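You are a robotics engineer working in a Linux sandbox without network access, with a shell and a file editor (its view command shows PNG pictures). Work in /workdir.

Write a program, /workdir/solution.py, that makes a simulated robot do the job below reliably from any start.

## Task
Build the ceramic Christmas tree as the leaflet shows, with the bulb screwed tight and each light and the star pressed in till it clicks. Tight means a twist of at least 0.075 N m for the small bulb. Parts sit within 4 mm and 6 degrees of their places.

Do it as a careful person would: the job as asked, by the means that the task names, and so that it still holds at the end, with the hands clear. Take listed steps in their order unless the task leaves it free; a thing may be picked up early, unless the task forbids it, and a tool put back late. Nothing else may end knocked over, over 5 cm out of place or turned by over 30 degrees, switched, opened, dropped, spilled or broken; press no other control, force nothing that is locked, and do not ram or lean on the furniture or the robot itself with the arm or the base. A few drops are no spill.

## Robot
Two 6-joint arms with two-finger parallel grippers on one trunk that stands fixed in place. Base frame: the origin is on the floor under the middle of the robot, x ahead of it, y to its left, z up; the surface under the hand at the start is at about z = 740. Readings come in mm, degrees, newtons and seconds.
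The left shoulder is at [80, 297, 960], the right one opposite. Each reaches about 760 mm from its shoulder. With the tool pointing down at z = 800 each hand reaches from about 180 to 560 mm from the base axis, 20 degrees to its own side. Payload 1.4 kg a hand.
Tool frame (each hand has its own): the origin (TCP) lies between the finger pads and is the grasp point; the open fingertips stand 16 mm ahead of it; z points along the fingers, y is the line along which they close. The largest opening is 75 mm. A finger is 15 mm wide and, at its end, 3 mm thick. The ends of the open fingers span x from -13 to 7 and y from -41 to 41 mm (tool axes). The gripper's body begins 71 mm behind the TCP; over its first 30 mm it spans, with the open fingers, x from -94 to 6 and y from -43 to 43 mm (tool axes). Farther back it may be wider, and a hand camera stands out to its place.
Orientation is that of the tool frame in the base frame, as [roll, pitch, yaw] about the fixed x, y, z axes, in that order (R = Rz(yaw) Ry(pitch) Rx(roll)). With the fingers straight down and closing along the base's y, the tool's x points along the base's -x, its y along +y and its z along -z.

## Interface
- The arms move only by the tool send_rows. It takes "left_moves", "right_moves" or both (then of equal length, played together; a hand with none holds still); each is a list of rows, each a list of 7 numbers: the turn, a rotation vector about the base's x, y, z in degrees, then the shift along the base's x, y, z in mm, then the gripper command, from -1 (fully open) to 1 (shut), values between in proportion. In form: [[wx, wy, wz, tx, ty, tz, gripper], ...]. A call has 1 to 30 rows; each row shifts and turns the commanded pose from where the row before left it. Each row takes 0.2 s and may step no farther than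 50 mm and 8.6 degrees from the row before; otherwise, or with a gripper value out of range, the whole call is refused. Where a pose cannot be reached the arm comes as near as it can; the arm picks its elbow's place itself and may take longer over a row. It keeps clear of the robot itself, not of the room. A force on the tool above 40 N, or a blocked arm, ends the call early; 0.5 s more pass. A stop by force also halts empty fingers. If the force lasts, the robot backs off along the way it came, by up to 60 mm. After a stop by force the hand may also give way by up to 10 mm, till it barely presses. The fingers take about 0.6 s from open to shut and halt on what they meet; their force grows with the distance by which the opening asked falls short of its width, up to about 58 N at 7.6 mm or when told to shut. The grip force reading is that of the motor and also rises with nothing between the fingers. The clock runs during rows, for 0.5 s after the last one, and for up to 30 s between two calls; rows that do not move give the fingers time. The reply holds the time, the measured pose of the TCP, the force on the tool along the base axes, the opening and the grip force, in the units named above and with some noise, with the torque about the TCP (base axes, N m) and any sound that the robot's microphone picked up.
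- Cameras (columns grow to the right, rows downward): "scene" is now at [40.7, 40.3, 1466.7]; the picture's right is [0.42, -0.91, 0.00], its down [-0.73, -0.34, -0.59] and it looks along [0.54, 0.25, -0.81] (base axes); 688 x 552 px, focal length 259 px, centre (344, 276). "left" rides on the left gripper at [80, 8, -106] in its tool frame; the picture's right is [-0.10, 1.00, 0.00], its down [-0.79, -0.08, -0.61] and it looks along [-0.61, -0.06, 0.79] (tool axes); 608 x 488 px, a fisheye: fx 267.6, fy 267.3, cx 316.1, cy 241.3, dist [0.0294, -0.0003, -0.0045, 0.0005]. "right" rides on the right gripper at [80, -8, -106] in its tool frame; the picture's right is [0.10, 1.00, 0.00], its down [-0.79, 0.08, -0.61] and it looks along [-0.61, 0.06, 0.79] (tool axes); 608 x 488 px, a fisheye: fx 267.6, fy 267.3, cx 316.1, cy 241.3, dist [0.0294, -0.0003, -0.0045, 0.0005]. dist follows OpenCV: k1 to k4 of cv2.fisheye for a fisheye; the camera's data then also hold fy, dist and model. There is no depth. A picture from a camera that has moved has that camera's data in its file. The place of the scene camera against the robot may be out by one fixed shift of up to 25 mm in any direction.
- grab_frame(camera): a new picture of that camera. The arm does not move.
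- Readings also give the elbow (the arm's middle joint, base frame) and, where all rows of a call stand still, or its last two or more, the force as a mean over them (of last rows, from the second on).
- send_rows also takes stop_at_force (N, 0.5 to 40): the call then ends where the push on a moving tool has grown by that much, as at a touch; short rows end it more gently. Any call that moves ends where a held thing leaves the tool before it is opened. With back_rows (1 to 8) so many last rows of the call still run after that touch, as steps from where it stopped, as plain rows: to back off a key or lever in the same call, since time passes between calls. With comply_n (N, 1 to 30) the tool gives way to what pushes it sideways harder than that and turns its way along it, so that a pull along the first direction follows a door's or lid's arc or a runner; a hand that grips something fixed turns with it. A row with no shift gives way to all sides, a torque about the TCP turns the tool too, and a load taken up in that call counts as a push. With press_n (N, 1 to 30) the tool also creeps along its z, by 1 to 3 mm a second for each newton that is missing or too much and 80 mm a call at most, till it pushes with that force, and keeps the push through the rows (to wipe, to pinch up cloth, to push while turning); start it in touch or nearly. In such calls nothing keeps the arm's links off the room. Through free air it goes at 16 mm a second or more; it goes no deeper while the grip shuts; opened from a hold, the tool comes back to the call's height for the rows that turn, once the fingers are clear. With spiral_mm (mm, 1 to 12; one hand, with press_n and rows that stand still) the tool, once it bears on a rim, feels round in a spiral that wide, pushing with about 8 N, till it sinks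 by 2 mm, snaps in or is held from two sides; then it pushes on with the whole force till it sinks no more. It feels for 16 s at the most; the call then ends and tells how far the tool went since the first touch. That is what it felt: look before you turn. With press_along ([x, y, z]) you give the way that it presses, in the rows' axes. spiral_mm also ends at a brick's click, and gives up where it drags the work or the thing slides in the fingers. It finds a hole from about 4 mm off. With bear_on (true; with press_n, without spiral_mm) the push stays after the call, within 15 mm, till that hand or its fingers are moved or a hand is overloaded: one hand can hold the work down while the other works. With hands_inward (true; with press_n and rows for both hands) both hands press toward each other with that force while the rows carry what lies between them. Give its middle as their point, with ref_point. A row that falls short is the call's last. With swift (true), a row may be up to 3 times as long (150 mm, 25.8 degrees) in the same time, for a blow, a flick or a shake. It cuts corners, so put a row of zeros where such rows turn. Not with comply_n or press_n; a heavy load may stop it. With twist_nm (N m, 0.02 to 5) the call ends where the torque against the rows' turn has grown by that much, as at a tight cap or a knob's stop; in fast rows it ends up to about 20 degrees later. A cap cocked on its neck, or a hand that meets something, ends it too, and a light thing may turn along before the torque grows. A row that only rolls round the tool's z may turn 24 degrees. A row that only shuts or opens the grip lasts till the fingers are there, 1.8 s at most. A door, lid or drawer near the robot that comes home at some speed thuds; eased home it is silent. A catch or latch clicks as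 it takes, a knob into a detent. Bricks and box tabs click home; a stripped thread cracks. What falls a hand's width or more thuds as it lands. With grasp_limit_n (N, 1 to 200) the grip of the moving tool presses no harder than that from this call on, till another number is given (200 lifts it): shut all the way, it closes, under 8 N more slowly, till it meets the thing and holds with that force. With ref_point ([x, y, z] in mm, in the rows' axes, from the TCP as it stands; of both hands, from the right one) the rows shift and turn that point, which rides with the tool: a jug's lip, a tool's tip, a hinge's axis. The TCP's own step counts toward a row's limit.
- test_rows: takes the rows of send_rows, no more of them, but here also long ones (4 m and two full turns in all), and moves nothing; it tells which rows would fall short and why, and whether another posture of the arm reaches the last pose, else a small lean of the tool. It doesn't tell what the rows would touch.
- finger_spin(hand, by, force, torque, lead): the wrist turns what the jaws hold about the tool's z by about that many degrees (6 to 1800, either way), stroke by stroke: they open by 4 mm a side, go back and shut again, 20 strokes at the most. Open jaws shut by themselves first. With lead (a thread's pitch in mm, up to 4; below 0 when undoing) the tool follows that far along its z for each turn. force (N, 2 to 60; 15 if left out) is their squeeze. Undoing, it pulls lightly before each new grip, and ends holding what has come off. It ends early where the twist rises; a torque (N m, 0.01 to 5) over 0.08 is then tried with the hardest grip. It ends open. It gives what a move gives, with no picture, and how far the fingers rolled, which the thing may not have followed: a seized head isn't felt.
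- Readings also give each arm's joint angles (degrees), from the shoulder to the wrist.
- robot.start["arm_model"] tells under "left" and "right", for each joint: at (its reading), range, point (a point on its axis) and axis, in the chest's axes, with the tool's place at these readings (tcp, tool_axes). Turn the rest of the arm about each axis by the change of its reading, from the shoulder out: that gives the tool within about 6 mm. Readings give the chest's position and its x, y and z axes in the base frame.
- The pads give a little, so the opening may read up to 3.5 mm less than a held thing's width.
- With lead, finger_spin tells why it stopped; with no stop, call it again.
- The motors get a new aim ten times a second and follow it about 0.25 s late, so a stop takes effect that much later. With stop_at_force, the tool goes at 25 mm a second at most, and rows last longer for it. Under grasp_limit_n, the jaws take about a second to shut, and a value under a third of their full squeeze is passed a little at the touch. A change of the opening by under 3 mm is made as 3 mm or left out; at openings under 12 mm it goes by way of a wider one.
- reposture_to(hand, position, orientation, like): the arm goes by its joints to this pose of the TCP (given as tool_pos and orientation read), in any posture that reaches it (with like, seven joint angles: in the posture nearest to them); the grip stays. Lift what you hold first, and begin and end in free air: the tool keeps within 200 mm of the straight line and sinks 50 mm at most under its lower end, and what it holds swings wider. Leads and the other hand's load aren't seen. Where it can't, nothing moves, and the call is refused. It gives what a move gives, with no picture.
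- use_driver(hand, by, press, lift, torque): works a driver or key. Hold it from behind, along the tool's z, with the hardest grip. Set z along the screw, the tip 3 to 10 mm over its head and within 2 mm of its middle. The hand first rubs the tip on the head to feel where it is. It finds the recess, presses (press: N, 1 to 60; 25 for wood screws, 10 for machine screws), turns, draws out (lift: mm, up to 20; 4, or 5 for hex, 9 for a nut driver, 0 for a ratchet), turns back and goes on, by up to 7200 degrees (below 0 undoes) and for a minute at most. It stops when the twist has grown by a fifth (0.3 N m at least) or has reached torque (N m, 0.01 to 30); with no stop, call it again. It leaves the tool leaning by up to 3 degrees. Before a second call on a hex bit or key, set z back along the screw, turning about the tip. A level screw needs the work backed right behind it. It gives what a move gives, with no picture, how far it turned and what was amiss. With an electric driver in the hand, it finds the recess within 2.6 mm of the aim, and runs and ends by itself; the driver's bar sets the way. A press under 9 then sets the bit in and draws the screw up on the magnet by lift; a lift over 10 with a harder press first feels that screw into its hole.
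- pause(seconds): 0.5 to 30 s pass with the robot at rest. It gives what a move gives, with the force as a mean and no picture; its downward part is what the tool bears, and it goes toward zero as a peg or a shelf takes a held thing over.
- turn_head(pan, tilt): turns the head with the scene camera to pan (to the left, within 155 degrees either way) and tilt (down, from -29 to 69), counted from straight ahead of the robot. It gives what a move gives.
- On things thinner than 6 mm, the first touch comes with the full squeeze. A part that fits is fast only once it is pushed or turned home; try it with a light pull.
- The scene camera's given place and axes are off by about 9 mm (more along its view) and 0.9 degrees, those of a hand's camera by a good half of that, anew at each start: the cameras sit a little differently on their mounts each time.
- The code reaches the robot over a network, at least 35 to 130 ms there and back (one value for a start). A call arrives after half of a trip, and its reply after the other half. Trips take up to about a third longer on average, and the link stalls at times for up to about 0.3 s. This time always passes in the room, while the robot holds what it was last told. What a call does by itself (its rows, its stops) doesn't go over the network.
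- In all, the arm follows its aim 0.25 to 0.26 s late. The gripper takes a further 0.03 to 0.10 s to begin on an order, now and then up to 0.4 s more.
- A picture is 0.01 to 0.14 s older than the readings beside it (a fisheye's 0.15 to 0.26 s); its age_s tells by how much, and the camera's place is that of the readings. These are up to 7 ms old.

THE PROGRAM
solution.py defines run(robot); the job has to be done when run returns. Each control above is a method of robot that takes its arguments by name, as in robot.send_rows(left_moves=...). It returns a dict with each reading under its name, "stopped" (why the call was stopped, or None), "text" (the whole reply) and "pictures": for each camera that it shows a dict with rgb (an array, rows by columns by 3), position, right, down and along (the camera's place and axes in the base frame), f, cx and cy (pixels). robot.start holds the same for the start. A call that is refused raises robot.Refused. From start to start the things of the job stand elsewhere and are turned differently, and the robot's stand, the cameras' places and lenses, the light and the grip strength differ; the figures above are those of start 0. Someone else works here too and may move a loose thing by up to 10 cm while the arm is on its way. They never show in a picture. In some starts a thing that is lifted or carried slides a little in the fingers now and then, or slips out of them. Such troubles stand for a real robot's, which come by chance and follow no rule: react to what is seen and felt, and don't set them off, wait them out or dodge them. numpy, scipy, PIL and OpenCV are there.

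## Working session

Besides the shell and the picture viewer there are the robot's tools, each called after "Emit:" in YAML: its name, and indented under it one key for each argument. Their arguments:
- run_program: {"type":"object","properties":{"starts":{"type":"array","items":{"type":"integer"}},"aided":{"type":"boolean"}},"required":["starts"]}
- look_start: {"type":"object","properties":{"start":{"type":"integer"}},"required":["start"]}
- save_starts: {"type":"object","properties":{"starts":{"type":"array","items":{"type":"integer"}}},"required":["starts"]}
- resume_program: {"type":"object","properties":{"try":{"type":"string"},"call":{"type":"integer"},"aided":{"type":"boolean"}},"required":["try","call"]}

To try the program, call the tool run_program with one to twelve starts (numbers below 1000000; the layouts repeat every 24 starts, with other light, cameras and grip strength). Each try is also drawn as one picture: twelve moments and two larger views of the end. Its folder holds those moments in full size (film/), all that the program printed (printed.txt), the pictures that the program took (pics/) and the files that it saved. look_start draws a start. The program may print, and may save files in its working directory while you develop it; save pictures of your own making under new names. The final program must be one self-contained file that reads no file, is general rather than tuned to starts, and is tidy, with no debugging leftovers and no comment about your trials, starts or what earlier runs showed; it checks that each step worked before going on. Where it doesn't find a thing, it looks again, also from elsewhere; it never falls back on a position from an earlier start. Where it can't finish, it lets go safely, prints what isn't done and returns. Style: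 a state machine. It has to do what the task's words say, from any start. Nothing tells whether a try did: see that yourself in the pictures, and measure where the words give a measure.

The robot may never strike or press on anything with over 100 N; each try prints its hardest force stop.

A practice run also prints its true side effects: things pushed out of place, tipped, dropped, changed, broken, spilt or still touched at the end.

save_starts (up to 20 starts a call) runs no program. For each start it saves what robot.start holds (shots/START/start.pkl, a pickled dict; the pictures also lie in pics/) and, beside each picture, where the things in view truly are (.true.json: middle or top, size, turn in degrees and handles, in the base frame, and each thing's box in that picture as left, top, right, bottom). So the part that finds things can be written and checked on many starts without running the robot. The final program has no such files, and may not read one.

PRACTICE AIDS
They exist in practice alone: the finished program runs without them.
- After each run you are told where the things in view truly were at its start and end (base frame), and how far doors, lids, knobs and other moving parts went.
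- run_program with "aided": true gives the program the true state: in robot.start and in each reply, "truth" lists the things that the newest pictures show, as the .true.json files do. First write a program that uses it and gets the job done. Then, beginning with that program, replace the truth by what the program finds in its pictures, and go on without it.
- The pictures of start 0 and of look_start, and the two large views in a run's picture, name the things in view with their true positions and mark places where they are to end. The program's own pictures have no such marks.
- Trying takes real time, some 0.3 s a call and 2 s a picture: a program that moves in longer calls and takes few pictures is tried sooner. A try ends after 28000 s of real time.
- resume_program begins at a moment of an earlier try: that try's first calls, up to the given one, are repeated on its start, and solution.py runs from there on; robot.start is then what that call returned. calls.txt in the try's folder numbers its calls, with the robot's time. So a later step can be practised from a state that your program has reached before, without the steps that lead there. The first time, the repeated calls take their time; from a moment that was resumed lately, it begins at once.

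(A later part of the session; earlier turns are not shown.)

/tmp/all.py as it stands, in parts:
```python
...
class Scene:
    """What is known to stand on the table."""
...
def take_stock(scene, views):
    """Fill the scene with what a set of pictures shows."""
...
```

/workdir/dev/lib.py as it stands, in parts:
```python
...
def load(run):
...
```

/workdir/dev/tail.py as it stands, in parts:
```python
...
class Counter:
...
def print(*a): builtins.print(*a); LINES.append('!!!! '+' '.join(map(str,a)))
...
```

Emit:
run_program:
  starts: [133,134,135,136,137,138,139,140,141,142,143,144]
  aided: true

```text
start 133: the program ran to its end; ended at 171 s after 71 calls; force stops 0; side effects: none; picture: runs/043_start133/film.png
truly, at the start (base frame, mm): tree base middle [516.0, 288.0, 763.0], turned -88.0 degrees; large tree tier middle [584.0, 467.0, 776.0], turned 179.0 degrees; middle tree tier middle [357.0, 680.0, 773.0], turned 14.0 degrees; small tree tier middle [543.0, 719.0, 781.0], turned 118.0 degrees; small bulb middle [516.0, 140.0, 751.0], turned -178.0 degrees; red peg light middle [319.0, 179.0, 746.0], turned 126.0 degrees; red peg light middle [377.0, 172.0, 746.0], turned 98.0 degrees; red peg light middle [623.0, 152.0, 746.0], turned -98.0 degrees; red peg light middle [626.0, 67.0, 746.0], turned 10.0 degrees; red peg light middle [376.0, 121.0, 746.0], turned -169.0 degrees; red peg light middle [316.0, -74.0, 746.0], turned 16.0 degrees; yellow peg light middle [617.0, -190.0, 746.0], turned 168.0 degrees; yellow peg light middle [360.0, -195.0, 746.0], turned 117.0 degrees; yellow peg light middle [427.0, 173.0, 746.0], turned 53.0 degrees; yellow peg light middle [649.0, -142.0, 746.0], turned -41.0 degrees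; yellow peg light middle [556.0, -166.0, 746.0], turned -97.0 degrees
truly, at the end (base frame, mm): tree base middle [516.0, 288.0, 763.0], turned -88.0 degrees; large tree tier middle [584.0, 467.0, 776.0], turned 179.0 degrees; middle tree tier middle [357.0, 680.0, 773.0], turned 14.0 degrees; small tree tier middle [543.0, 719.0, 781.0], turned 118.0 degrees; small bulb middle [516.0, 140.0, 751.0], turned -178.0 degrees; red peg light middle [319.0, 179.0, 746.0], turned 126.0 degrees; red peg light middle [377.0, 172.0, 746.0], turned 98.0 degrees; red peg light middle [623.0, 152.0, 746.0], turned -98.0 degrees; red peg light middle [626.0, 67.0, 746.0], turned 10.0 degrees; red peg light middle [376.0, 121.0, 746.0], turned -169.0 degrees; red peg light middle [316.0, -74.0, 746.0], turned 16.0 degrees; yellow peg light middle [617.0, -190.0, 746.0], turned 168.0 degrees; yellow peg light middle [360.0, -195.0, 746.0], turned 117.0 degrees; yellow peg light middle [427.0, 173.0, 746.0], turned 53.0 degrees; yellow peg light middle [649.0, -142.0, 746.0], turned -41.0 degrees; yellow peg light middle [556.0, -166.0, 746.0], turned -97.0 degrees
  71 end plan real 249 {'send_rows': (41, 117), 'grab_frame': (30, 59)}

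start 134: the program ran to its end; ended at 146 s after 69 calls; force stops 0; side effects: none; picture: runs/043_start134/film.png
truly, at the start (base frame, mm): tree base middle [437.0, 229.0, 763.0], turned 20.0 degrees; large tree tier middle [529.0, 476.0, 776.0], turned -22.0 degrees; middle tree tier middle [434.0, 659.0, 773.0], turned -49.0 degrees; small tree tier middle [665.0, 704.0, 781.0], turned -97.0 degrees; small bulb middle [307.0, -158.0, 751.0], turned -149.0 degrees; red peg light middle [659.0, 168.0, 746.0], turned 131.0 degrees; red peg light middle [517.0, -186.0, 746.0], turned -64.0 degrees; red peg light middle [590.0, 210.0, 746.0], turned -107.0 degrees; red peg light middle [574.0, 114.0, 746.0], turned 46.0 degrees; red peg light middle [437.0, 103.0, 746.0], turned -49.0 degrees; red peg light middle [636.0, 52.0, 746.0], turned 146.0 degrees; yellow peg light middle [656.0, 109.0, 746.0], turned -60.0 degrees; yellow peg light middle [303.0, 38.0, 746.0], turned 31.0 degrees; yellow peg light middle [336.0, -11.0, 746.0], turned -177.0 degrees; yellow peg light middle [318.0, -91.0, 746.0], turned 107.0 degrees; yellow peg light middle [700.0, 41.0, 746.0], turned 31.0 degrees
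truly, at the end (base frame, mm): tree base middle [437.0, 229.0, 763.0], turned 20.0 degrees; large tree tier middle [529.0, 476.0, 776.0], turned -22.0 degrees; middle tree tier middle [434.0, 659.0, 773.0], turned -49.0 degrees; small tree tier middle [665.0, 704.0, 781.0], turned -97.0 degrees; small bulb middle [307.0, -158.0, 751.0], turned -149.0 degrees; red peg light middle [659.0, 168.0, 746.0], turned 131.0 degrees; red peg light middle [517.0, -186.0, 746.0], turned -64.0 degrees; red peg light middle [590.0, 210.0, 746.0], turned -107.0 degrees; red peg light middle [574.0, 114.0, 746.0], turned 46.0 degrees; red peg light middle [437.0, 103.0, 746.0], turned -49.0 degrees; red peg light middle [636.0, 52.0, 746.0], turned 146.0 degrees; yellow peg light middle [656.0, 109.0, 746.0], turned -60.0 degrees; yellow peg light middle [303.0, 38.0, 746.0], turned 31.0 degrees; yellow peg light middle [336.0, -11.0, 746.0], turned -177.0 degrees; yellow peg light middle [318.0, -91.0, 746.0], turned 107.0 degrees; yellow peg light middle [700.0, 41.0, 746.0], turned 31.0 degrees
  69 end plan real 243 {'send_rows': (39, 103), 'grab_frame': (30, 59)}

start 135: the program ran to its end; ended at 143 s after 69 calls; force stops 0; side effects: none; picture: runs/043_start135/film.png
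truly, at the start (base frame, mm): tree base middle [550.0, 150.0, 763.0], turned -90.0 degrees; large tree tier middle [485.0, 375.0, 776.0], turned -17.0 degrees; middle tree tier middle [485.0, 569.0, 773.0], turned -25.0 degrees; small tree tier middle [658.0, 647.0, 781.0], turned 81.0 degrees; small bulb middle [355.0, -217.0, 751.0], turned 104.0 degrees; red peg light middle [590.0, -288.0, 746.0], turned 175.0 degrees; red peg light middle [395.0, -38.0, 746.0], turned 140.0 degrees; red peg light middle [465.0, -286.0, 746.0], turned -30.0 degrees; red peg light middle [371.0, -172.0, 746.0], turned -169.0 degrees; red peg light middle [401.0, 163.0, 746.0], turned -178.0 degrees; yellow peg light middle [400.0, 224.0, 746.0], turned -127.0 degrees; yellow peg light middle [346.0, -277.0, 746.0], turned -126.0 degrees; yellow peg light middle [428.0, 117.0, 746.0], turned 13.0 degrees; yellow peg light middle [378.0, 55.0, 746.0], turned 14.0 degrees; blue peg light middle [641.0, -65.0, 746.0], turned 73.0 degrees; blue peg light middle [541.0, 47.0, 746.0], turned -61.0 degrees
truly, at the end (base frame, mm): tree base middle [550.0, 150.0, 763.0], turned -90.0 degrees; large tree tier middle [485.0, 375.0, 776.0], turned -17.0 degrees; middle tree tier middle [485.0, 569.0, 773.0], turned -25.0 degrees; small tree tier middle [658.0, 647.0, 781.0], turned 81.0 degrees; small bulb middle [355.0, -217.0, 751.0], turned 104.0 degrees; red peg light middle [739.0, -26.0, 746.0], turned 85.0 degrees; red peg light middle [590.0, -288.0, 746.0], turned 175.0 degrees; red peg light middle [395.0, -38.0, 746.0], turned 140.0 degrees; red peg light middle [465.0, -286.0, 746.0], turned -30.0 degrees; red peg light middle [371.0, -172.0, 746.0], turned -169.0 degrees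; red peg light middle [401.0, 163.0, 746.0], turned -178.0 degrees; yellow peg light middle [400.0, 224.0, 746.0], turned -127.0 degrees; yellow peg light middle [346.0, -277.0, 746.0], turned -126.0 degrees; yellow peg light middle [428.0, 117.0, 746.0], turned 13.0 degrees; yellow peg light middle [378.0, 55.0, 746.0], turned 14.0 degrees; yellow peg light middle [674.0, 5.0, 746.0], turned 52.0 degrees
  69 end plan real 240 {'send_rows': (39, 110), 'grab_frame': (30, 64)}

start 136: the program ran to its end; ended at 163 s after 72 calls; force stops 0; side effects: none; picture: runs/043_start136/film.png
truly, at the start (base frame, mm): tree base middle [443.0, 216.0, 763.0], turned -89.0 degrees; large tree tier middle [543.0, 409.0, 776.0], turned 2.0 degrees; middle tree tier middle [333.0, 685.0, 773.0], turned 83.0 degrees; small tree tier middle [558.0, 602.0, 781.0], turned -41.0 degrees; small bulb middle [250.0, -96.0, 751.0], turned -76.0 degrees; red peg light middle [275.0, 348.0, 746.0], turned -174.0 degrees; red peg light middle [315.0, 165.0, 746.0], turned -25.0 degrees; red peg light middle [325.0, -255.0, 746.0], turned 76.0 degrees; red peg light middle [294.0, 76.0, 746.0], turned -121.0 degrees; red peg light middle [348.0, -205.0, 746.0], turned 179.0 degrees; red peg light middle [367.0, 84.0, 746.0], turned -115.0 degrees; yellow peg light middle [395.0, -277.0, 746.0], turned 126.0 degrees; yellow peg light middle [328.0, 243.0, 746.0], turned -76.0 degrees; yellow peg light middle [624.0, 17.0, 746.0], turned -58.0 degrees; yellow peg light middle [245.0, 122.0, 746.0], turned -85.0 degrees; yellow peg light middle [499.0, -252.0, 746.0], turned 179.0 degrees
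truly, at the end (base frame, mm): tree base middle [443.0, 216.0, 763.0], turned -89.0 degrees; large tree tier middle [543.0, 409.0, 776.0], turned 2.0 degrees; middle tree tier middle [333.0, 685.0, 773.0], turned 83.0 degrees; small tree tier middle [558.0, 602.0, 781.0], turned -41.0 degrees; small bulb middle [250.0, -96.0, 751.0], turned -76.0 degrees; red peg light middle [275.0, 348.0, 746.0], turned -174.0 degrees; red peg light middle [315.0, 165.0, 746.0], turned -25.0 degrees; red peg light middle [325.0, -255.0, 746.0], turned 76.0 degrees; red peg light middle [294.0, 76.0, 746.0], turned -121.0 degrees; red peg light middle [348.0, -205.0, 746.0], turned 179.0 degrees; red peg light middle [367.0, 84.0, 746.0], turned -115.0 degrees; yellow peg light middle [395.0, -277.0, 746.0], turned 126.0 degrees; yellow peg light middle [328.0, 243.0, 746.0], turned -76.0 degrees; yellow peg light middle [624.0, 17.0, 746.0], turned -58.0 degrees; yellow peg light middle [245.0, 122.0, 746.0], turned -85.0 degrees; yellow peg light middle [499.0, -252.0, 746.0], turned 179.0 degrees
  72 end plan real 265 {'send_rows': (42, 118), 'grab_frame': (30, 60)}

start 137: the program ran to its end; ended at 166 s after 71 calls; force stops 0; side effects: none; picture: runs/043_start137/film.png
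truly, at the start (base frame, mm): tree base middle [480.0, 290.0, 763.0], turned -81.0 degrees; large tree tier middle [454.0, 522.0, 776.0], turned 8.0 degrees; middle tree tier middle [405.0, 735.0, 773.0], turned -117.0 degrees; small tree tier middle [657.0, 721.0, 781.0], turned -4.0 degrees; small bulb middle [283.0, -55.0, 751.0], turned 159.0 degrees; red peg light middle [615.0, 63.0, 746.0], turned 6.0 degrees; red peg light middle [460.0, -133.0, 746.0], turned 15.0 degrees; red peg light middle [665.0, 279.0, 746.0], turned -144.0 degrees; red peg light middle [302.0, 125.0, 746.0], turned 41.0 degrees; red peg light middle [660.0, -82.0, 746.0], turned 84.0 degrees; red peg light middle [353.0, 98.0, 746.0], turned 73.0 degrees; yellow peg light middle [302.0, 207.0, 746.0], turned -28.0 degrees; yellow peg light middle [314.0, 30.0, 746.0], turned -116.0 degrees; yellow peg light middle [587.0, 175.0, 746.0], turned 7.0 degrees; yellow peg light middle [676.0, 178.0, 746.0], turned 46.0 degrees; yellow peg light middle [593.0, -18.0, 746.0], turned -114.0 degrees
truly, at the end (base frame, mm): tree base middle [480.0, 290.0, 763.0], turned -81.0 degrees; large tree tier middle [454.0, 522.0, 776.0], turned 8.0 degrees; middle tree tier middle [405.0, 735.0, 773.0], turned -117.0 degrees; small tree tier middle [657.0, 721.0, 781.0], turned -4.0 degrees; small bulb middle [283.0, -55.0, 751.0], turned 159.0 degrees; red peg light middle [615.0, 63.0, 746.0], turned 6.0 degrees; red peg light middle [460.0, -133.0, 746.0], turned 15.0 degrees; red peg light middle [665.0, 279.0, 746.0], turned -144.0 degrees; red peg light middle [302.0, 125.0, 746.0], turned 41.0 degrees; red peg light middle [660.0, -82.0, 746.0], turned 84.0 degrees; red peg light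 middle [353.0, 98.0, 746.0], turned 73.0 degrees; yellow peg light middle [302.0, 207.0, 746.0], turned -28.0 degrees; yellow peg light middle [314.0, 30.0, 746.0], turned -116.0 degrees; yellow peg light middle [587.0, 175.0, 746.0], turned 7.0 degrees; yellow peg light middle [676.0, 178.0, 746.0], turned 46.0 degrees; yellow peg light middle [593.0, -18.0, 746.0], turned -114.0 degrees
  71 end plan real 251 {'send_rows': (41, 118), 'grab_frame': (30, 59)}

start 138: the program ran to its end; ended at 152 s after 70 calls; force stops 0; side effects: none; picture: runs/043_start138/film.png
truly, at the start (base frame, mm): tree base middle [457.0, 144.0, 763.0], turned -172.0 degrees; large tree tier middle [470.0, 365.0, 776.0], turned -30.0 degrees; middle tree tier middle [345.0, 623.0, 773.0], turned -148.0 degrees; small tree tier middle [667.0, 642.0, 781.0], turned -19.0 degrees; small bulb middle [264.0, -142.0, 751.0], turned -95.0 degrees; red peg light middle [533.0, -132.0, 746.0], turned 26.0 degrees; red peg light middle [404.0, -263.0, 746.0], turned 110.0 degrees; red peg light middle [266.0, 264.0, 746.0], turned -157.0 degrees; red peg light middle [347.0, 31.0, 746.0], turned -177.0 degrees; red peg light middle [264.0, -84.0, 746.0], turned 143.0 degrees; red peg light middle [260.0, -22.0, 746.0], turned 5.0 degrees; yellow peg light middle [267.0, -227.0, 746.0], turned 174.0 degrees; yellow peg light middle [257.0, 125.0, 746.0], turned 47.0 degrees; yellow peg light middle [300.0, 147.0, 746.0], turned 83.0 degrees; yellow peg light middle [314.0, 67.0, 746.0], turned -155.0 degrees; yellow peg light middle [619.0, -36.0, 746.0], turned -73.0 degrees
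truly, at the end (base frame, mm): tree base middle [457.0, 144.0, 763.0], turned -172.0 degrees; large tree tier middle [470.0, 365.0, 776.0], turned -30.0 degrees; middle tree tier middle [345.0, 623.0, 773.0], turned -148.0 degrees; small tree tier middle [667.0, 642.0, 781.0], turned -19.0 degrees; small bulb middle [264.0, -142.0, 751.0], turned -95.0 degrees; red peg light middle [533.0, -132.0, 746.0], turned 26.0 degrees; red peg light middle [404.0, -263.0, 746.0], turned 110.0 degrees; red peg light middle [266.0, 264.0, 746.0], turned -157.0 degrees; red peg light middle [347.0, 31.0, 746.0], turned -177.0 degrees; red peg light middle [264.0, -84.0, 746.0], turned 143.0 degrees; red peg light middle [260.0, -22.0, 746.0], turned 5.0 degrees; yellow peg light middle [267.0, -227.0, 746.0], turned 174.0 degrees; yellow peg light middle [257.0, 125.0, 746.0], turned 47.0 degrees; yellow peg light middle [300.0, 147.0, 746.0], turned 83.0 degrees; yellow peg light middle [314.0, 67.0, 746.0], turned -155.0 degrees; yellow peg light middle [619.0, -36.0, 746.0], turned -73.0 degrees
  70 end plan real 240 {'send_rows': (40, 103), 'grab_frame': (30, 60)}

start 139: the program ran to its end; ended at 154 s after 69 calls; force stops 0; side effects: none; picture: runs/043_start139/film.png
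truly, at the start (base frame, mm): tree base middle [470.0, 94.0, 763.0], turned 164.0 degrees; large tree tier middle [525.0, 322.0, 776.0], turned 178.0 degrees; middle tree tier middle [431.0, 562.0, 773.0], turned -93.0 degrees; small tree tier middle [686.0, 555.0, 781.0], turned -32.0 degrees; small bulb middle [301.0, -81.0, 751.0], turned 138.0 degrees; red peg light middle [588.0, -62.0, 746.0], turned -98.0 degrees; red peg light middle [580.0, 142.0, 746.0], turned 90.0 degrees; red peg light middle [660.0, -254.0, 746.0], turned -34.0 degrees; red peg light middle [344.0, -93.0, 746.0], turned 163.0 degrees; red peg light middle [608.0, 20.0, 746.0], turned 119.0 degrees; red peg light middle [394.0, -316.0, 746.0], turned 57.0 degrees; yellow peg light middle [351.0, 306.0, 746.0], turned -57.0 degrees; yellow peg light middle [647.0, 120.0, 746.0], turned -13.0 degrees; yellow peg light middle [325.0, 15.0, 746.0], turned 162.0 degrees; yellow peg light middle [330.0, 55.0, 746.0], turned -170.0 degrees; yellow peg light middle [349.0, -294.0, 746.0], turned 94.0 degrees
truly, at the end (base frame, mm): tree base middle [470.0, 94.0, 763.0], turned 164.0 degrees; large tree tier middle [525.0, 322.0, 776.0], turned 178.0 degrees; middle tree tier middle [431.0, 562.0, 773.0], turned -93.0 degrees; small tree tier middle [686.0, 555.0, 781.0], turned -32.0 degrees; small bulb middle [301.0, -81.0, 751.0], turned 138.0 degrees; red peg light middle [588.0, -62.0, 746.0], turned -98.0 degrees; red peg light middle [580.0, 142.0, 746.0], turned 90.0 degrees; red peg light middle [660.0, -254.0, 746.0], turned -34.0 degrees; red peg light middle [344.0, -93.0, 746.0], turned 163.0 degrees; red peg light middle [608.0, 20.0, 746.0], turned 119.0 degrees; red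 peg light middle [394.0, -316.0, 746.0], turned 57.0 degrees; yellow peg light middle [351.0, 306.0, 746.0], turned -57.0 degrees; yellow peg light middle [647.0, 120.0, 746.0], turned -13.0 degrees; yellow peg light middle [325.0, 15.0, 746.0], turned 162.0 degrees; yellow peg light middle [330.0, 55.0, 746.0], turned -170.0 degrees; yellow peg light middle [349.0, -294.0, 746.0], turned 94.0 degrees
  69 end plan real 261 {'send_rows': (39, 119), 'grab_frame': (30, 63)}

start 140: the program ran to its end; ended at 154 s after 70 calls; force stops 0; side effects: none; picture: runs/043_start140/film.png
truly, at the start (base frame, mm): tree base middle [450.0, 200.0, 763.0], turned -90.0 degrees; large tree tier middle [403.0, 412.0, 776.0], turned 108.0 degrees; middle tree tier middle [293.0, 669.0, 773.0], turned 177.0 degrees; small tree tier middle [462.0, 624.0, 781.0], turned 83.0 degrees; small bulb middle [651.0, -60.0, 751.0], turned -146.0 degrees; red peg light middle [534.0, -157.0, 746.0], turned -62.0 degrees; red peg light middle [263.0, -10.0, 746.0], turned 16.0 degrees; red peg light middle [409.0, -288.0, 746.0], turned -35.0 degrees; red peg light middle [288.0, -79.0, 746.0], turned -175.0 degrees; red peg light middle [531.0, 33.0, 746.0], turned 153.0 degrees; red peg light middle [304.0, -23.0, 746.0], turned 65.0 degrees; yellow peg light middle [364.0, -225.0, 746.0], turned 57.0 degrees; yellow peg light middle [316.0, 221.0, 746.0], turned 34.0 degrees; yellow peg light middle [263.0, 63.0, 746.0], turned -168.0 degrees; yellow peg light middle [244.0, 152.0, 746.0], turned 91.0 degrees; yellow peg light middle [412.0, 72.0, 746.0], turned -2.0 degrees
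truly, at the end (base frame, mm): tree base middle [450.0, 200.0, 763.0], turned -90.0 degrees; large tree tier middle [403.0, 412.0, 776.0], turned 108.0 degrees; middle tree tier middle [293.0, 669.0, 773.0], turned 177.0 degrees; small tree tier middle [462.0, 624.0, 781.0], turned 83.0 degrees; small bulb middle [651.0, -60.0, 751.0], turned -146.0 degrees; red peg light middle [534.0, -157.0, 746.0], turned -62.0 degrees; red peg light middle [263.0, -10.0, 746.0], turned 16.0 degrees; red peg light middle [409.0, -288.0, 746.0], turned -35.0 degrees; red peg light middle [288.0, -79.0, 746.0], turned -175.0 degrees; red peg light middle [531.0, 33.0, 746.0], turned 153.0 degrees; red peg light middle [304.0, -23.0, 746.0], turned 65.0 degrees; yellow peg light middle [364.0, -225.0, 746.0], turned 57.0 degrees; yellow peg light middle [316.0, 221.0, 746.0], turned 34.0 degrees; yellow peg light middle [263.0, 63.0, 746.0], turned -168.0 degrees; yellow peg light middle [244.0, 152.0, 746.0], turned 91.0 degrees; yellow peg light middle [412.0, 72.0, 746.0], turned -2.0 degrees
  70 end plan real 268 {'send_rows': (40, 114), 'grab_frame': (30, 59)}

start 141: the program ran to its end; ended at 149 s after 70 calls; force stops 0; side effects: none; picture: runs/043_start141/film.png
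truly, at the start (base frame, mm): tree base middle [495.0, 89.0, 763.0], turned -3.0 degrees; large tree tier middle [525.0, 339.0, 776.0], turned -7.0 degrees; middle tree tier middle [399.0, 507.0, 773.0], turned -26.0 degrees; small tree tier middle [597.0, 527.0, 781.0], turned -64.0 degrees; small bulb middle [531.0, -264.0, 751.0], turned -170.0 degrees; red peg light middle [581.0, -46.0, 746.0], turned 28.0 degrees; red peg light middle [291.0, -128.0, 746.0], turned 174.0 degrees; red peg light middle [602.0, -159.0, 746.0], turned -139.0 degrees; red peg light middle [305.0, 76.0, 746.0], turned -55.0 degrees; red peg light middle [299.0, -26.0, 746.0], turned -65.0 degrees; red peg light middle [330.0, 136.0, 746.0], turned 22.0 degrees; yellow peg light middle [604.0, -84.0, 746.0], turned -5.0 degrees; yellow peg light middle [375.0, 78.0, 746.0], turned -68.0 degrees; yellow peg light middle [406.0, -357.0, 746.0], turned 138.0 degrees; yellow peg light middle [613.0, 104.0, 746.0], turned 138.0 degrees; yellow peg light middle [341.0, -120.0, 746.0], turned 3.0 degrees
truly, at the end (base frame, mm): tree base middle [495.0, 89.0, 763.0], turned -3.0 degrees; large tree tier middle [525.0, 339.0, 776.0], turned -7.0 degrees; middle tree tier middle [399.0, 507.0, 773.0], turned -26.0 degrees; small tree tier middle [597.0, 527.0, 781.0], turned -64.0 degrees; small bulb middle [531.0, -264.0, 751.0], turned -170.0 degrees; red peg light middle [581.0, -46.0, 746.0], turned 28.0 degrees; red peg light middle [291.0, -128.0, 746.0], turned 174.0 degrees; red peg light middle [602.0, -159.0, 746.0], turned -139.0 degrees; red peg light middle [305.0, 76.0, 746.0], turned -55.0 degrees; red peg light middle [299.0, -26.0, 746.0], turned -65.0 degrees;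 red peg light middle [330.0, 136.0, 746.0], turned 22.0 degrees; yellow peg light middle [604.0, -84.0, 746.0], turned -5.0 degrees; yellow peg light middle [375.0, 78.0, 746.0], turned -68.0 degrees; yellow peg light middle [406.0, -357.0, 746.0], turned 138.0 degrees; yellow peg light middle [613.0, 104.0, 746.0], turned 138.0 degrees; yellow peg light middle [341.0, -120.0, 746.0], turned 3.0 degrees
  70 end plan real 255 {'send_rows': (40, 117), 'grab_frame': (30, 61)}

start 142: the program ran to its end; ended at 158 s after 71 calls; force stops 0; side effects: none; picture: runs/043_start142/film.png
truly, at the start (base frame, mm): tree base middle [546.0, 315.0, 763.0], turned 83.0 degrees; large tree tier middle [609.0, 516.0, 776.0], turned 5.0 degrees; middle tree tier middle [457.0, 784.0, 773.0], turned 93.0 degrees; small tree tier middle [628.0, 776.0, 781.0], turned -35.0 degrees; small bulb middle [461.0, 170.0, 751.0], turned -153.0 degrees; red peg light middle [434.0, 281.0, 746.0], turned -111.0 degrees; red peg light middle [705.0, 81.0, 746.0], turned 52.0 degrees; red peg light middle [475.0, -132.0, 746.0], turned -163.0 degrees; red peg light middle [394.0, 383.0, 746.0], turned 78.0 degrees; red peg light middle [568.0, 173.0, 746.0], turned 80.0 degrees; red peg light middle [351.0, 196.0, 746.0], turned 42.0 degrees; yellow peg light middle [461.0, 424.0, 746.0], turned 4.0 degrees; yellow peg light middle [413.0, 186.0, 746.0], turned 2.0 degrees; yellow peg light middle [612.0, 171.0, 746.0], turned 138.0 degrees; yellow peg light middle [345.0, 312.0, 746.0], turned -72.0 degrees; yellow peg light middle [525.0, 75.0, 768.0], turned -120.0 degrees
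truly, at the end (base frame, mm): tree base middle [546.0, 315.0, 763.0], turned 83.0 degrees; large tree tier middle [609.0, 516.0, 776.0], turned 5.0 degrees; middle tree tier middle [457.0, 784.0, 773.0], turned 93.0 degrees; small tree tier middle [628.0, 776.0, 781.0], turned -35.0 degrees; small bulb middle [461.0, 170.0, 751.0], turned -153.0 degrees; red peg light middle [434.0, 281.0, 746.0], turned -111.0 degrees; red peg light middle [705.0, 81.0, 746.0], turned 52.0 degrees; red peg light middle [475.0, -132.0, 746.0], turned -163.0 degrees; red peg light middle [394.0, 383.0, 746.0], turned 78.0 degrees; red peg light middle [568.0, 173.0, 746.0], turned 80.0 degrees; red peg light middle [351.0, 196.0, 746.0], turned 42.0 degrees; yellow peg light middle [461.0, 424.0, 746.0], turned 4.0 degrees; yellow peg light middle [413.0, 186.0, 746.0], turned 2.0 degrees; yellow peg light middle [612.0, 171.0, 746.0], turned 138.0 degrees; yellow peg light middle [345.0, 312.0, 746.0], turned -72.0 degrees; yellow peg light middle [525.0, 75.0, 768.0], turned -120.0 degrees
  71 end plan real 267 {'send_rows': (41, 116), 'grab_frame': (30, 58)}

start 143: the program ran to its end; ended at 162 s after 72 calls; force stops 0; side effects: none; picture: runs/043_start143/film.png
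truly, at the start (base frame, mm): tree base middle [499.0, 110.0, 763.0], turned 87.0 degrees; large tree tier middle [444.0, 335.0, 776.0], turned -37.0 degrees; middle tree tier middle [402.0, 622.0, 773.0], turned 80.0 degrees; small tree tier middle [659.0, 491.0, 781.0], turned -58.0 degrees; small bulb middle [324.0, -253.0, 751.0], turned 107.0 degrees; red peg light middle [383.0, 108.0, 746.0], turned 134.0 degrees; red peg light middle [284.0, 289.0, 746.0], turned 81.0 degrees; red peg light middle [560.0, -22.0, 746.0], turned 103.0 degrees; red peg light middle [306.0, -60.0, 746.0], turned -14.0 degrees; red peg light middle [421.0, -261.0, 746.0], turned 73.0 degrees; red peg light middle [685.0, -55.0, 746.0], turned 107.0 degrees; yellow peg light middle [636.0, 108.0, 746.0], turned -41.0 degrees; yellow peg light middle [353.0, 62.0, 746.0], turned 177.0 degrees; yellow peg light middle [302.0, -113.0, 746.0], turned -175.0 degrees; yellow peg light middle [577.0, -162.0, 746.0], turned -12.0 degrees; yellow peg light middle [377.0, 18.0, 746.0], turned 59.0 degrees
truly, at the end (base frame, mm): tree base middle [499.0, 110.0, 763.0], turned 87.0 degrees; large tree tier middle [444.0, 335.0, 776.0], turned -37.0 degrees; middle tree tier middle [402.0, 622.0, 773.0], turned 80.0 degrees; small tree tier middle [659.0, 491.0, 781.0], turned -58.0 degrees; small bulb middle [324.0, -253.0, 751.0], turned 107.0 degrees; red peg light middle [383.0, 108.0, 746.0], turned 134.0 degrees; red peg light middle [284.0, 289.0, 746.0], turned 81.0 degrees; red peg light middle [560.0, -22.0, 746.0], turned 103.0 degrees; red peg light middle [306.0, -60.0, 746.0], turned -14.0 degrees; red peg light middle [421.0, -261.0, 746.0], turned 73.0 degrees; red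 peg light middle [685.0, -55.0, 746.0], turned 107.0 degrees; yellow peg light middle [636.0, 108.0, 746.0], turned -41.0 degrees; yellow peg light middle [353.0, 62.0, 746.0], turned 177.0 degrees; yellow peg light middle [302.0, -113.0, 746.0], turned -175.0 degrees; yellow peg light middle [577.0, -162.0, 746.0], turned -12.0 degrees; yellow peg light middle [377.0, 18.0, 746.0], turned 59.0 degrees
  72 end plan real 272 {'send_rows': (42, 128), 'grab_frame': (30, 60)}

start 144: the program ran to its end; ended at 158 s after 70 calls; force stops 0; side effects: none; picture: runs/043_start144/film.png
truly, at the start (base frame, mm): tree base middle [464.0, 243.0, 763.0], turned -87.0 degrees; large tree tier middle [435.0, 441.0, 776.0], turned -180.0 degrees; middle tree tier middle [317.0, 671.0, 773.0], turned 151.0 degrees; small tree tier middle [595.0, 642.0, 781.0], turned -55.0 degrees; small bulb middle [274.0, -16.0, 751.0], turned -138.0 degrees; red peg light middle [292.0, -171.0, 746.0], turned -46.0 degrees; red peg light middle [588.0, -11.0, 746.0], turned -21.0 degrees; red peg light middle [658.0, -122.0, 746.0], turned -170.0 degrees; red peg light middle [282.0, 133.0, 746.0], turned -61.0 degrees; red peg light middle [391.0, 132.0, 746.0], turned -155.0 degrees; red peg light middle [507.0, -215.0, 746.0], turned 58.0 degrees; yellow peg light middle [264.0, 220.0, 746.0], turned -22.0 degrees; yellow peg light middle [577.0, 218.0, 746.0], turned -156.0 degrees; yellow peg light middle [478.0, 112.0, 746.0], turned 149.0 degrees; yellow peg light middle [368.0, -179.0, 746.0], turned 52.0 degrees; yellow peg light middle [543.0, 124.0, 746.0], turned -164.0 degrees
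truly, at the end (base frame, mm): tree base middle [464.0, 243.0, 763.0], turned -87.0 degrees; large tree tier middle [435.0, 441.0, 776.0], turned -180.0 degrees; middle tree tier middle [317.0, 671.0, 773.0], turned 151.0 degrees; small tree tier middle [595.0, 642.0, 781.0], turned -55.0 degrees; small bulb middle [274.0, -16.0, 751.0], turned -138.0 degrees; red peg light middle [292.0, -171.0, 746.0], turned -46.0 degrees; red peg light middle [588.0, -11.0, 746.0], turned -21.0 degrees; red peg light middle [658.0, -122.0, 746.0], turned -170.0 degrees; red peg light middle [282.0, 133.0, 746.0], turned -61.0 degrees; red peg light middle [391.0, 132.0, 746.0], turned -155.0 degrees; red peg light middle [507.0, -215.0, 746.0], turned 58.0 degrees; yellow peg light middle [264.0, 220.0, 746.0], turned -22.0 degrees; yellow peg light middle [577.0, 218.0, 746.0], turned -156.0 degrees; yellow peg light middle [478.0, 112.0, 746.0], turned 149.0 degrees; yellow peg light middle [368.0, -179.0, 746.0], turned 52.0 degrees; yellow peg light middle [543.0, 124.0, 746.0], turned -164.0 degrees
  70 end plan real 266 {'send_rows': (40, 113), 'grab_frame': (30, 60)}
```

```bash
cd /workdir/dev; cat > scenes.py <<'E'
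from plot import *
out={}
for st in range(121,145):
    run=('040' if st<133 else '043')+f'_start{st}'
    b,V,S=load(run); b=pickle.loads(S[min(k for k in S if k!='end' and k>0)][1])
    if st<133:
        e=[i for i,x in enumerate(V.entries) if x['state']=='calibrate']; vs=[v for v in V[e[-10]:e[-1]+1] if v.bent[2]>38]
        sc=Scene(); sc.board=b.scene.board; take_stock(sc,vs); b.scene=sc
    for p in b.scene.pieces: p.view=None
    sc=b.scene; out[st%24]=(sc,b.left,b.right)
    print(st%24,collections.Counter(p.kind for p in sc.pieces).values(),len(sc.pieces),[None if t.foot is None else t.foot[:2].round() for t in [sc.base,*sc.tiers]],sc.leaflet is not None)
pickle.dump(out,open('/workdir/dev/scenes.pkl','wb'))
E
python3 scenes.py
```

```text
1 dict_values([1, 1, 4, 6, 5]) 17 [array([461., 257.]), array([574., 452.]), array([372., 668.]), array([623., 646.])] True
2 dict_values([1, 1, 5, 4, 6]) 17 [array([598., 212.]), array([574., 466.]), array([382., 620.]), array([700., 721.])] True
3 dict_values([1, 1, 6, 5, 4]) 17 [array([478., 141.]), array([558., 357.]), array([458., 605.]), array([681., 578.])] True
4 dict_values([1, 1, 6, 5, 4]) 17 [array([477., 354.]), array([456., 573.]), array([299., 773.]), array([499., 816.])] True
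5 dict_values([1, 1, 4, 5, 6]) 17 [array([442., 200.]), array([439., 424.]), array([338., 600.]), array([662., 548.])] True
6 dict_values([1, 1, 6, 4, 5]) 17 [array([486., 247.]), array([484., 467.]), array([386., 727.]), array([565., 694.])] True
7 dict_values([1, 1, 4, 6, 5]) 17 [array([457., 158.]), array([448., 429.]), array([345., 679.]), array([562., 632.])] True
8 dict_values([1, 1, 5, 6, 4]) 17 [array([578., 134.]), array([483., 403.]), array([391., 588.]), array([746., 556.])] True
9 dict_values([1, 1, 5, 6, 4]) 17 [array([492., 100.]), array([521., 311.]), array([426., 442.]), array([686., 527.])] True
10 dict_values([1, 1, 6, 4, 5]) 17 [array([397., 198.]), array([452., 446.]), array([335., 543.]), array([693., 682.])] True
11 dict_values([1, 1, 4, 5, 6]) 17 [array([414., 131.]), array([490., 347.]), array([345., 526.]), array([544., 573.])] True
12 dict_values([1, 1, 6, 4, 5]) 17 [array([533., 205.]), array([507., 409.]), array([409., 579.]), array([615., 657.])] True
13 dict_values([1, 1, 5, 6, 4]) 17 [array([516., 291.]), array([584., 467.]), array([349., 681.]), array([542., 725.])] True
14 dict_values([1, 1, 6, 4, 5]) 17 [array([436., 224.]), array([536., 470.]), array([438., 661.]), array([680., 699.])] True
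15 dict_values([1, 6, 4, 5]) 16 [array([539., 151.]), array([475., 375.]), array([470., 574.]), array([658., 650.])] True
16 dict_values([1, 1, 5, 6, 4]) 17 [array([450., 208.]), array([554., 399.]), array([348., 675.]), array([575., 593.])] True
17 dict_values([1, 1, 4, 6, 5]) 17 [array([468., 292.]), array([442., 525.]), array([393., 744.]), array([648., 728.])] True
18 dict_values([1, 1, 6, 4, 5]) 17 [array([462., 141.]), array([475., 360.]), array([358., 624.]), array([680., 640.])] True
19 dict_values([1, 1, 4, 6, 5]) 17 [array([477.,  95.]), array([530., 324.]), array([432., 568.]), array([694., 556.])] True
20 dict_values([1, 1, 4, 5, 6]) 17 [array([442., 197.]), array([398., 408.]), array([296., 668.]), array([459., 621.])] True
21 dict_values([1, 1, 6, 5, 4]) 17 [array([498.,  85.]), array([527., 336.]), array([395., 507.]), array([604., 525.])] True
22 dict_values([1, 1, 4, 6, 5]) 17 [array([533., 328.]), array([595., 529.]), array([437., 792.]), array([610., 792.])] True
23 dict_values([1, 1, 5, 6, 4]) 17 [array([497., 116.]), array([438., 340.]), array([395., 621.]), array([660., 497.])] True
0 dict_values([1, 1, 4, 6, 5]) 17 [array([479., 236.]), array([453., 436.]), array([343., 665.]), array([620., 635.])] True
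```

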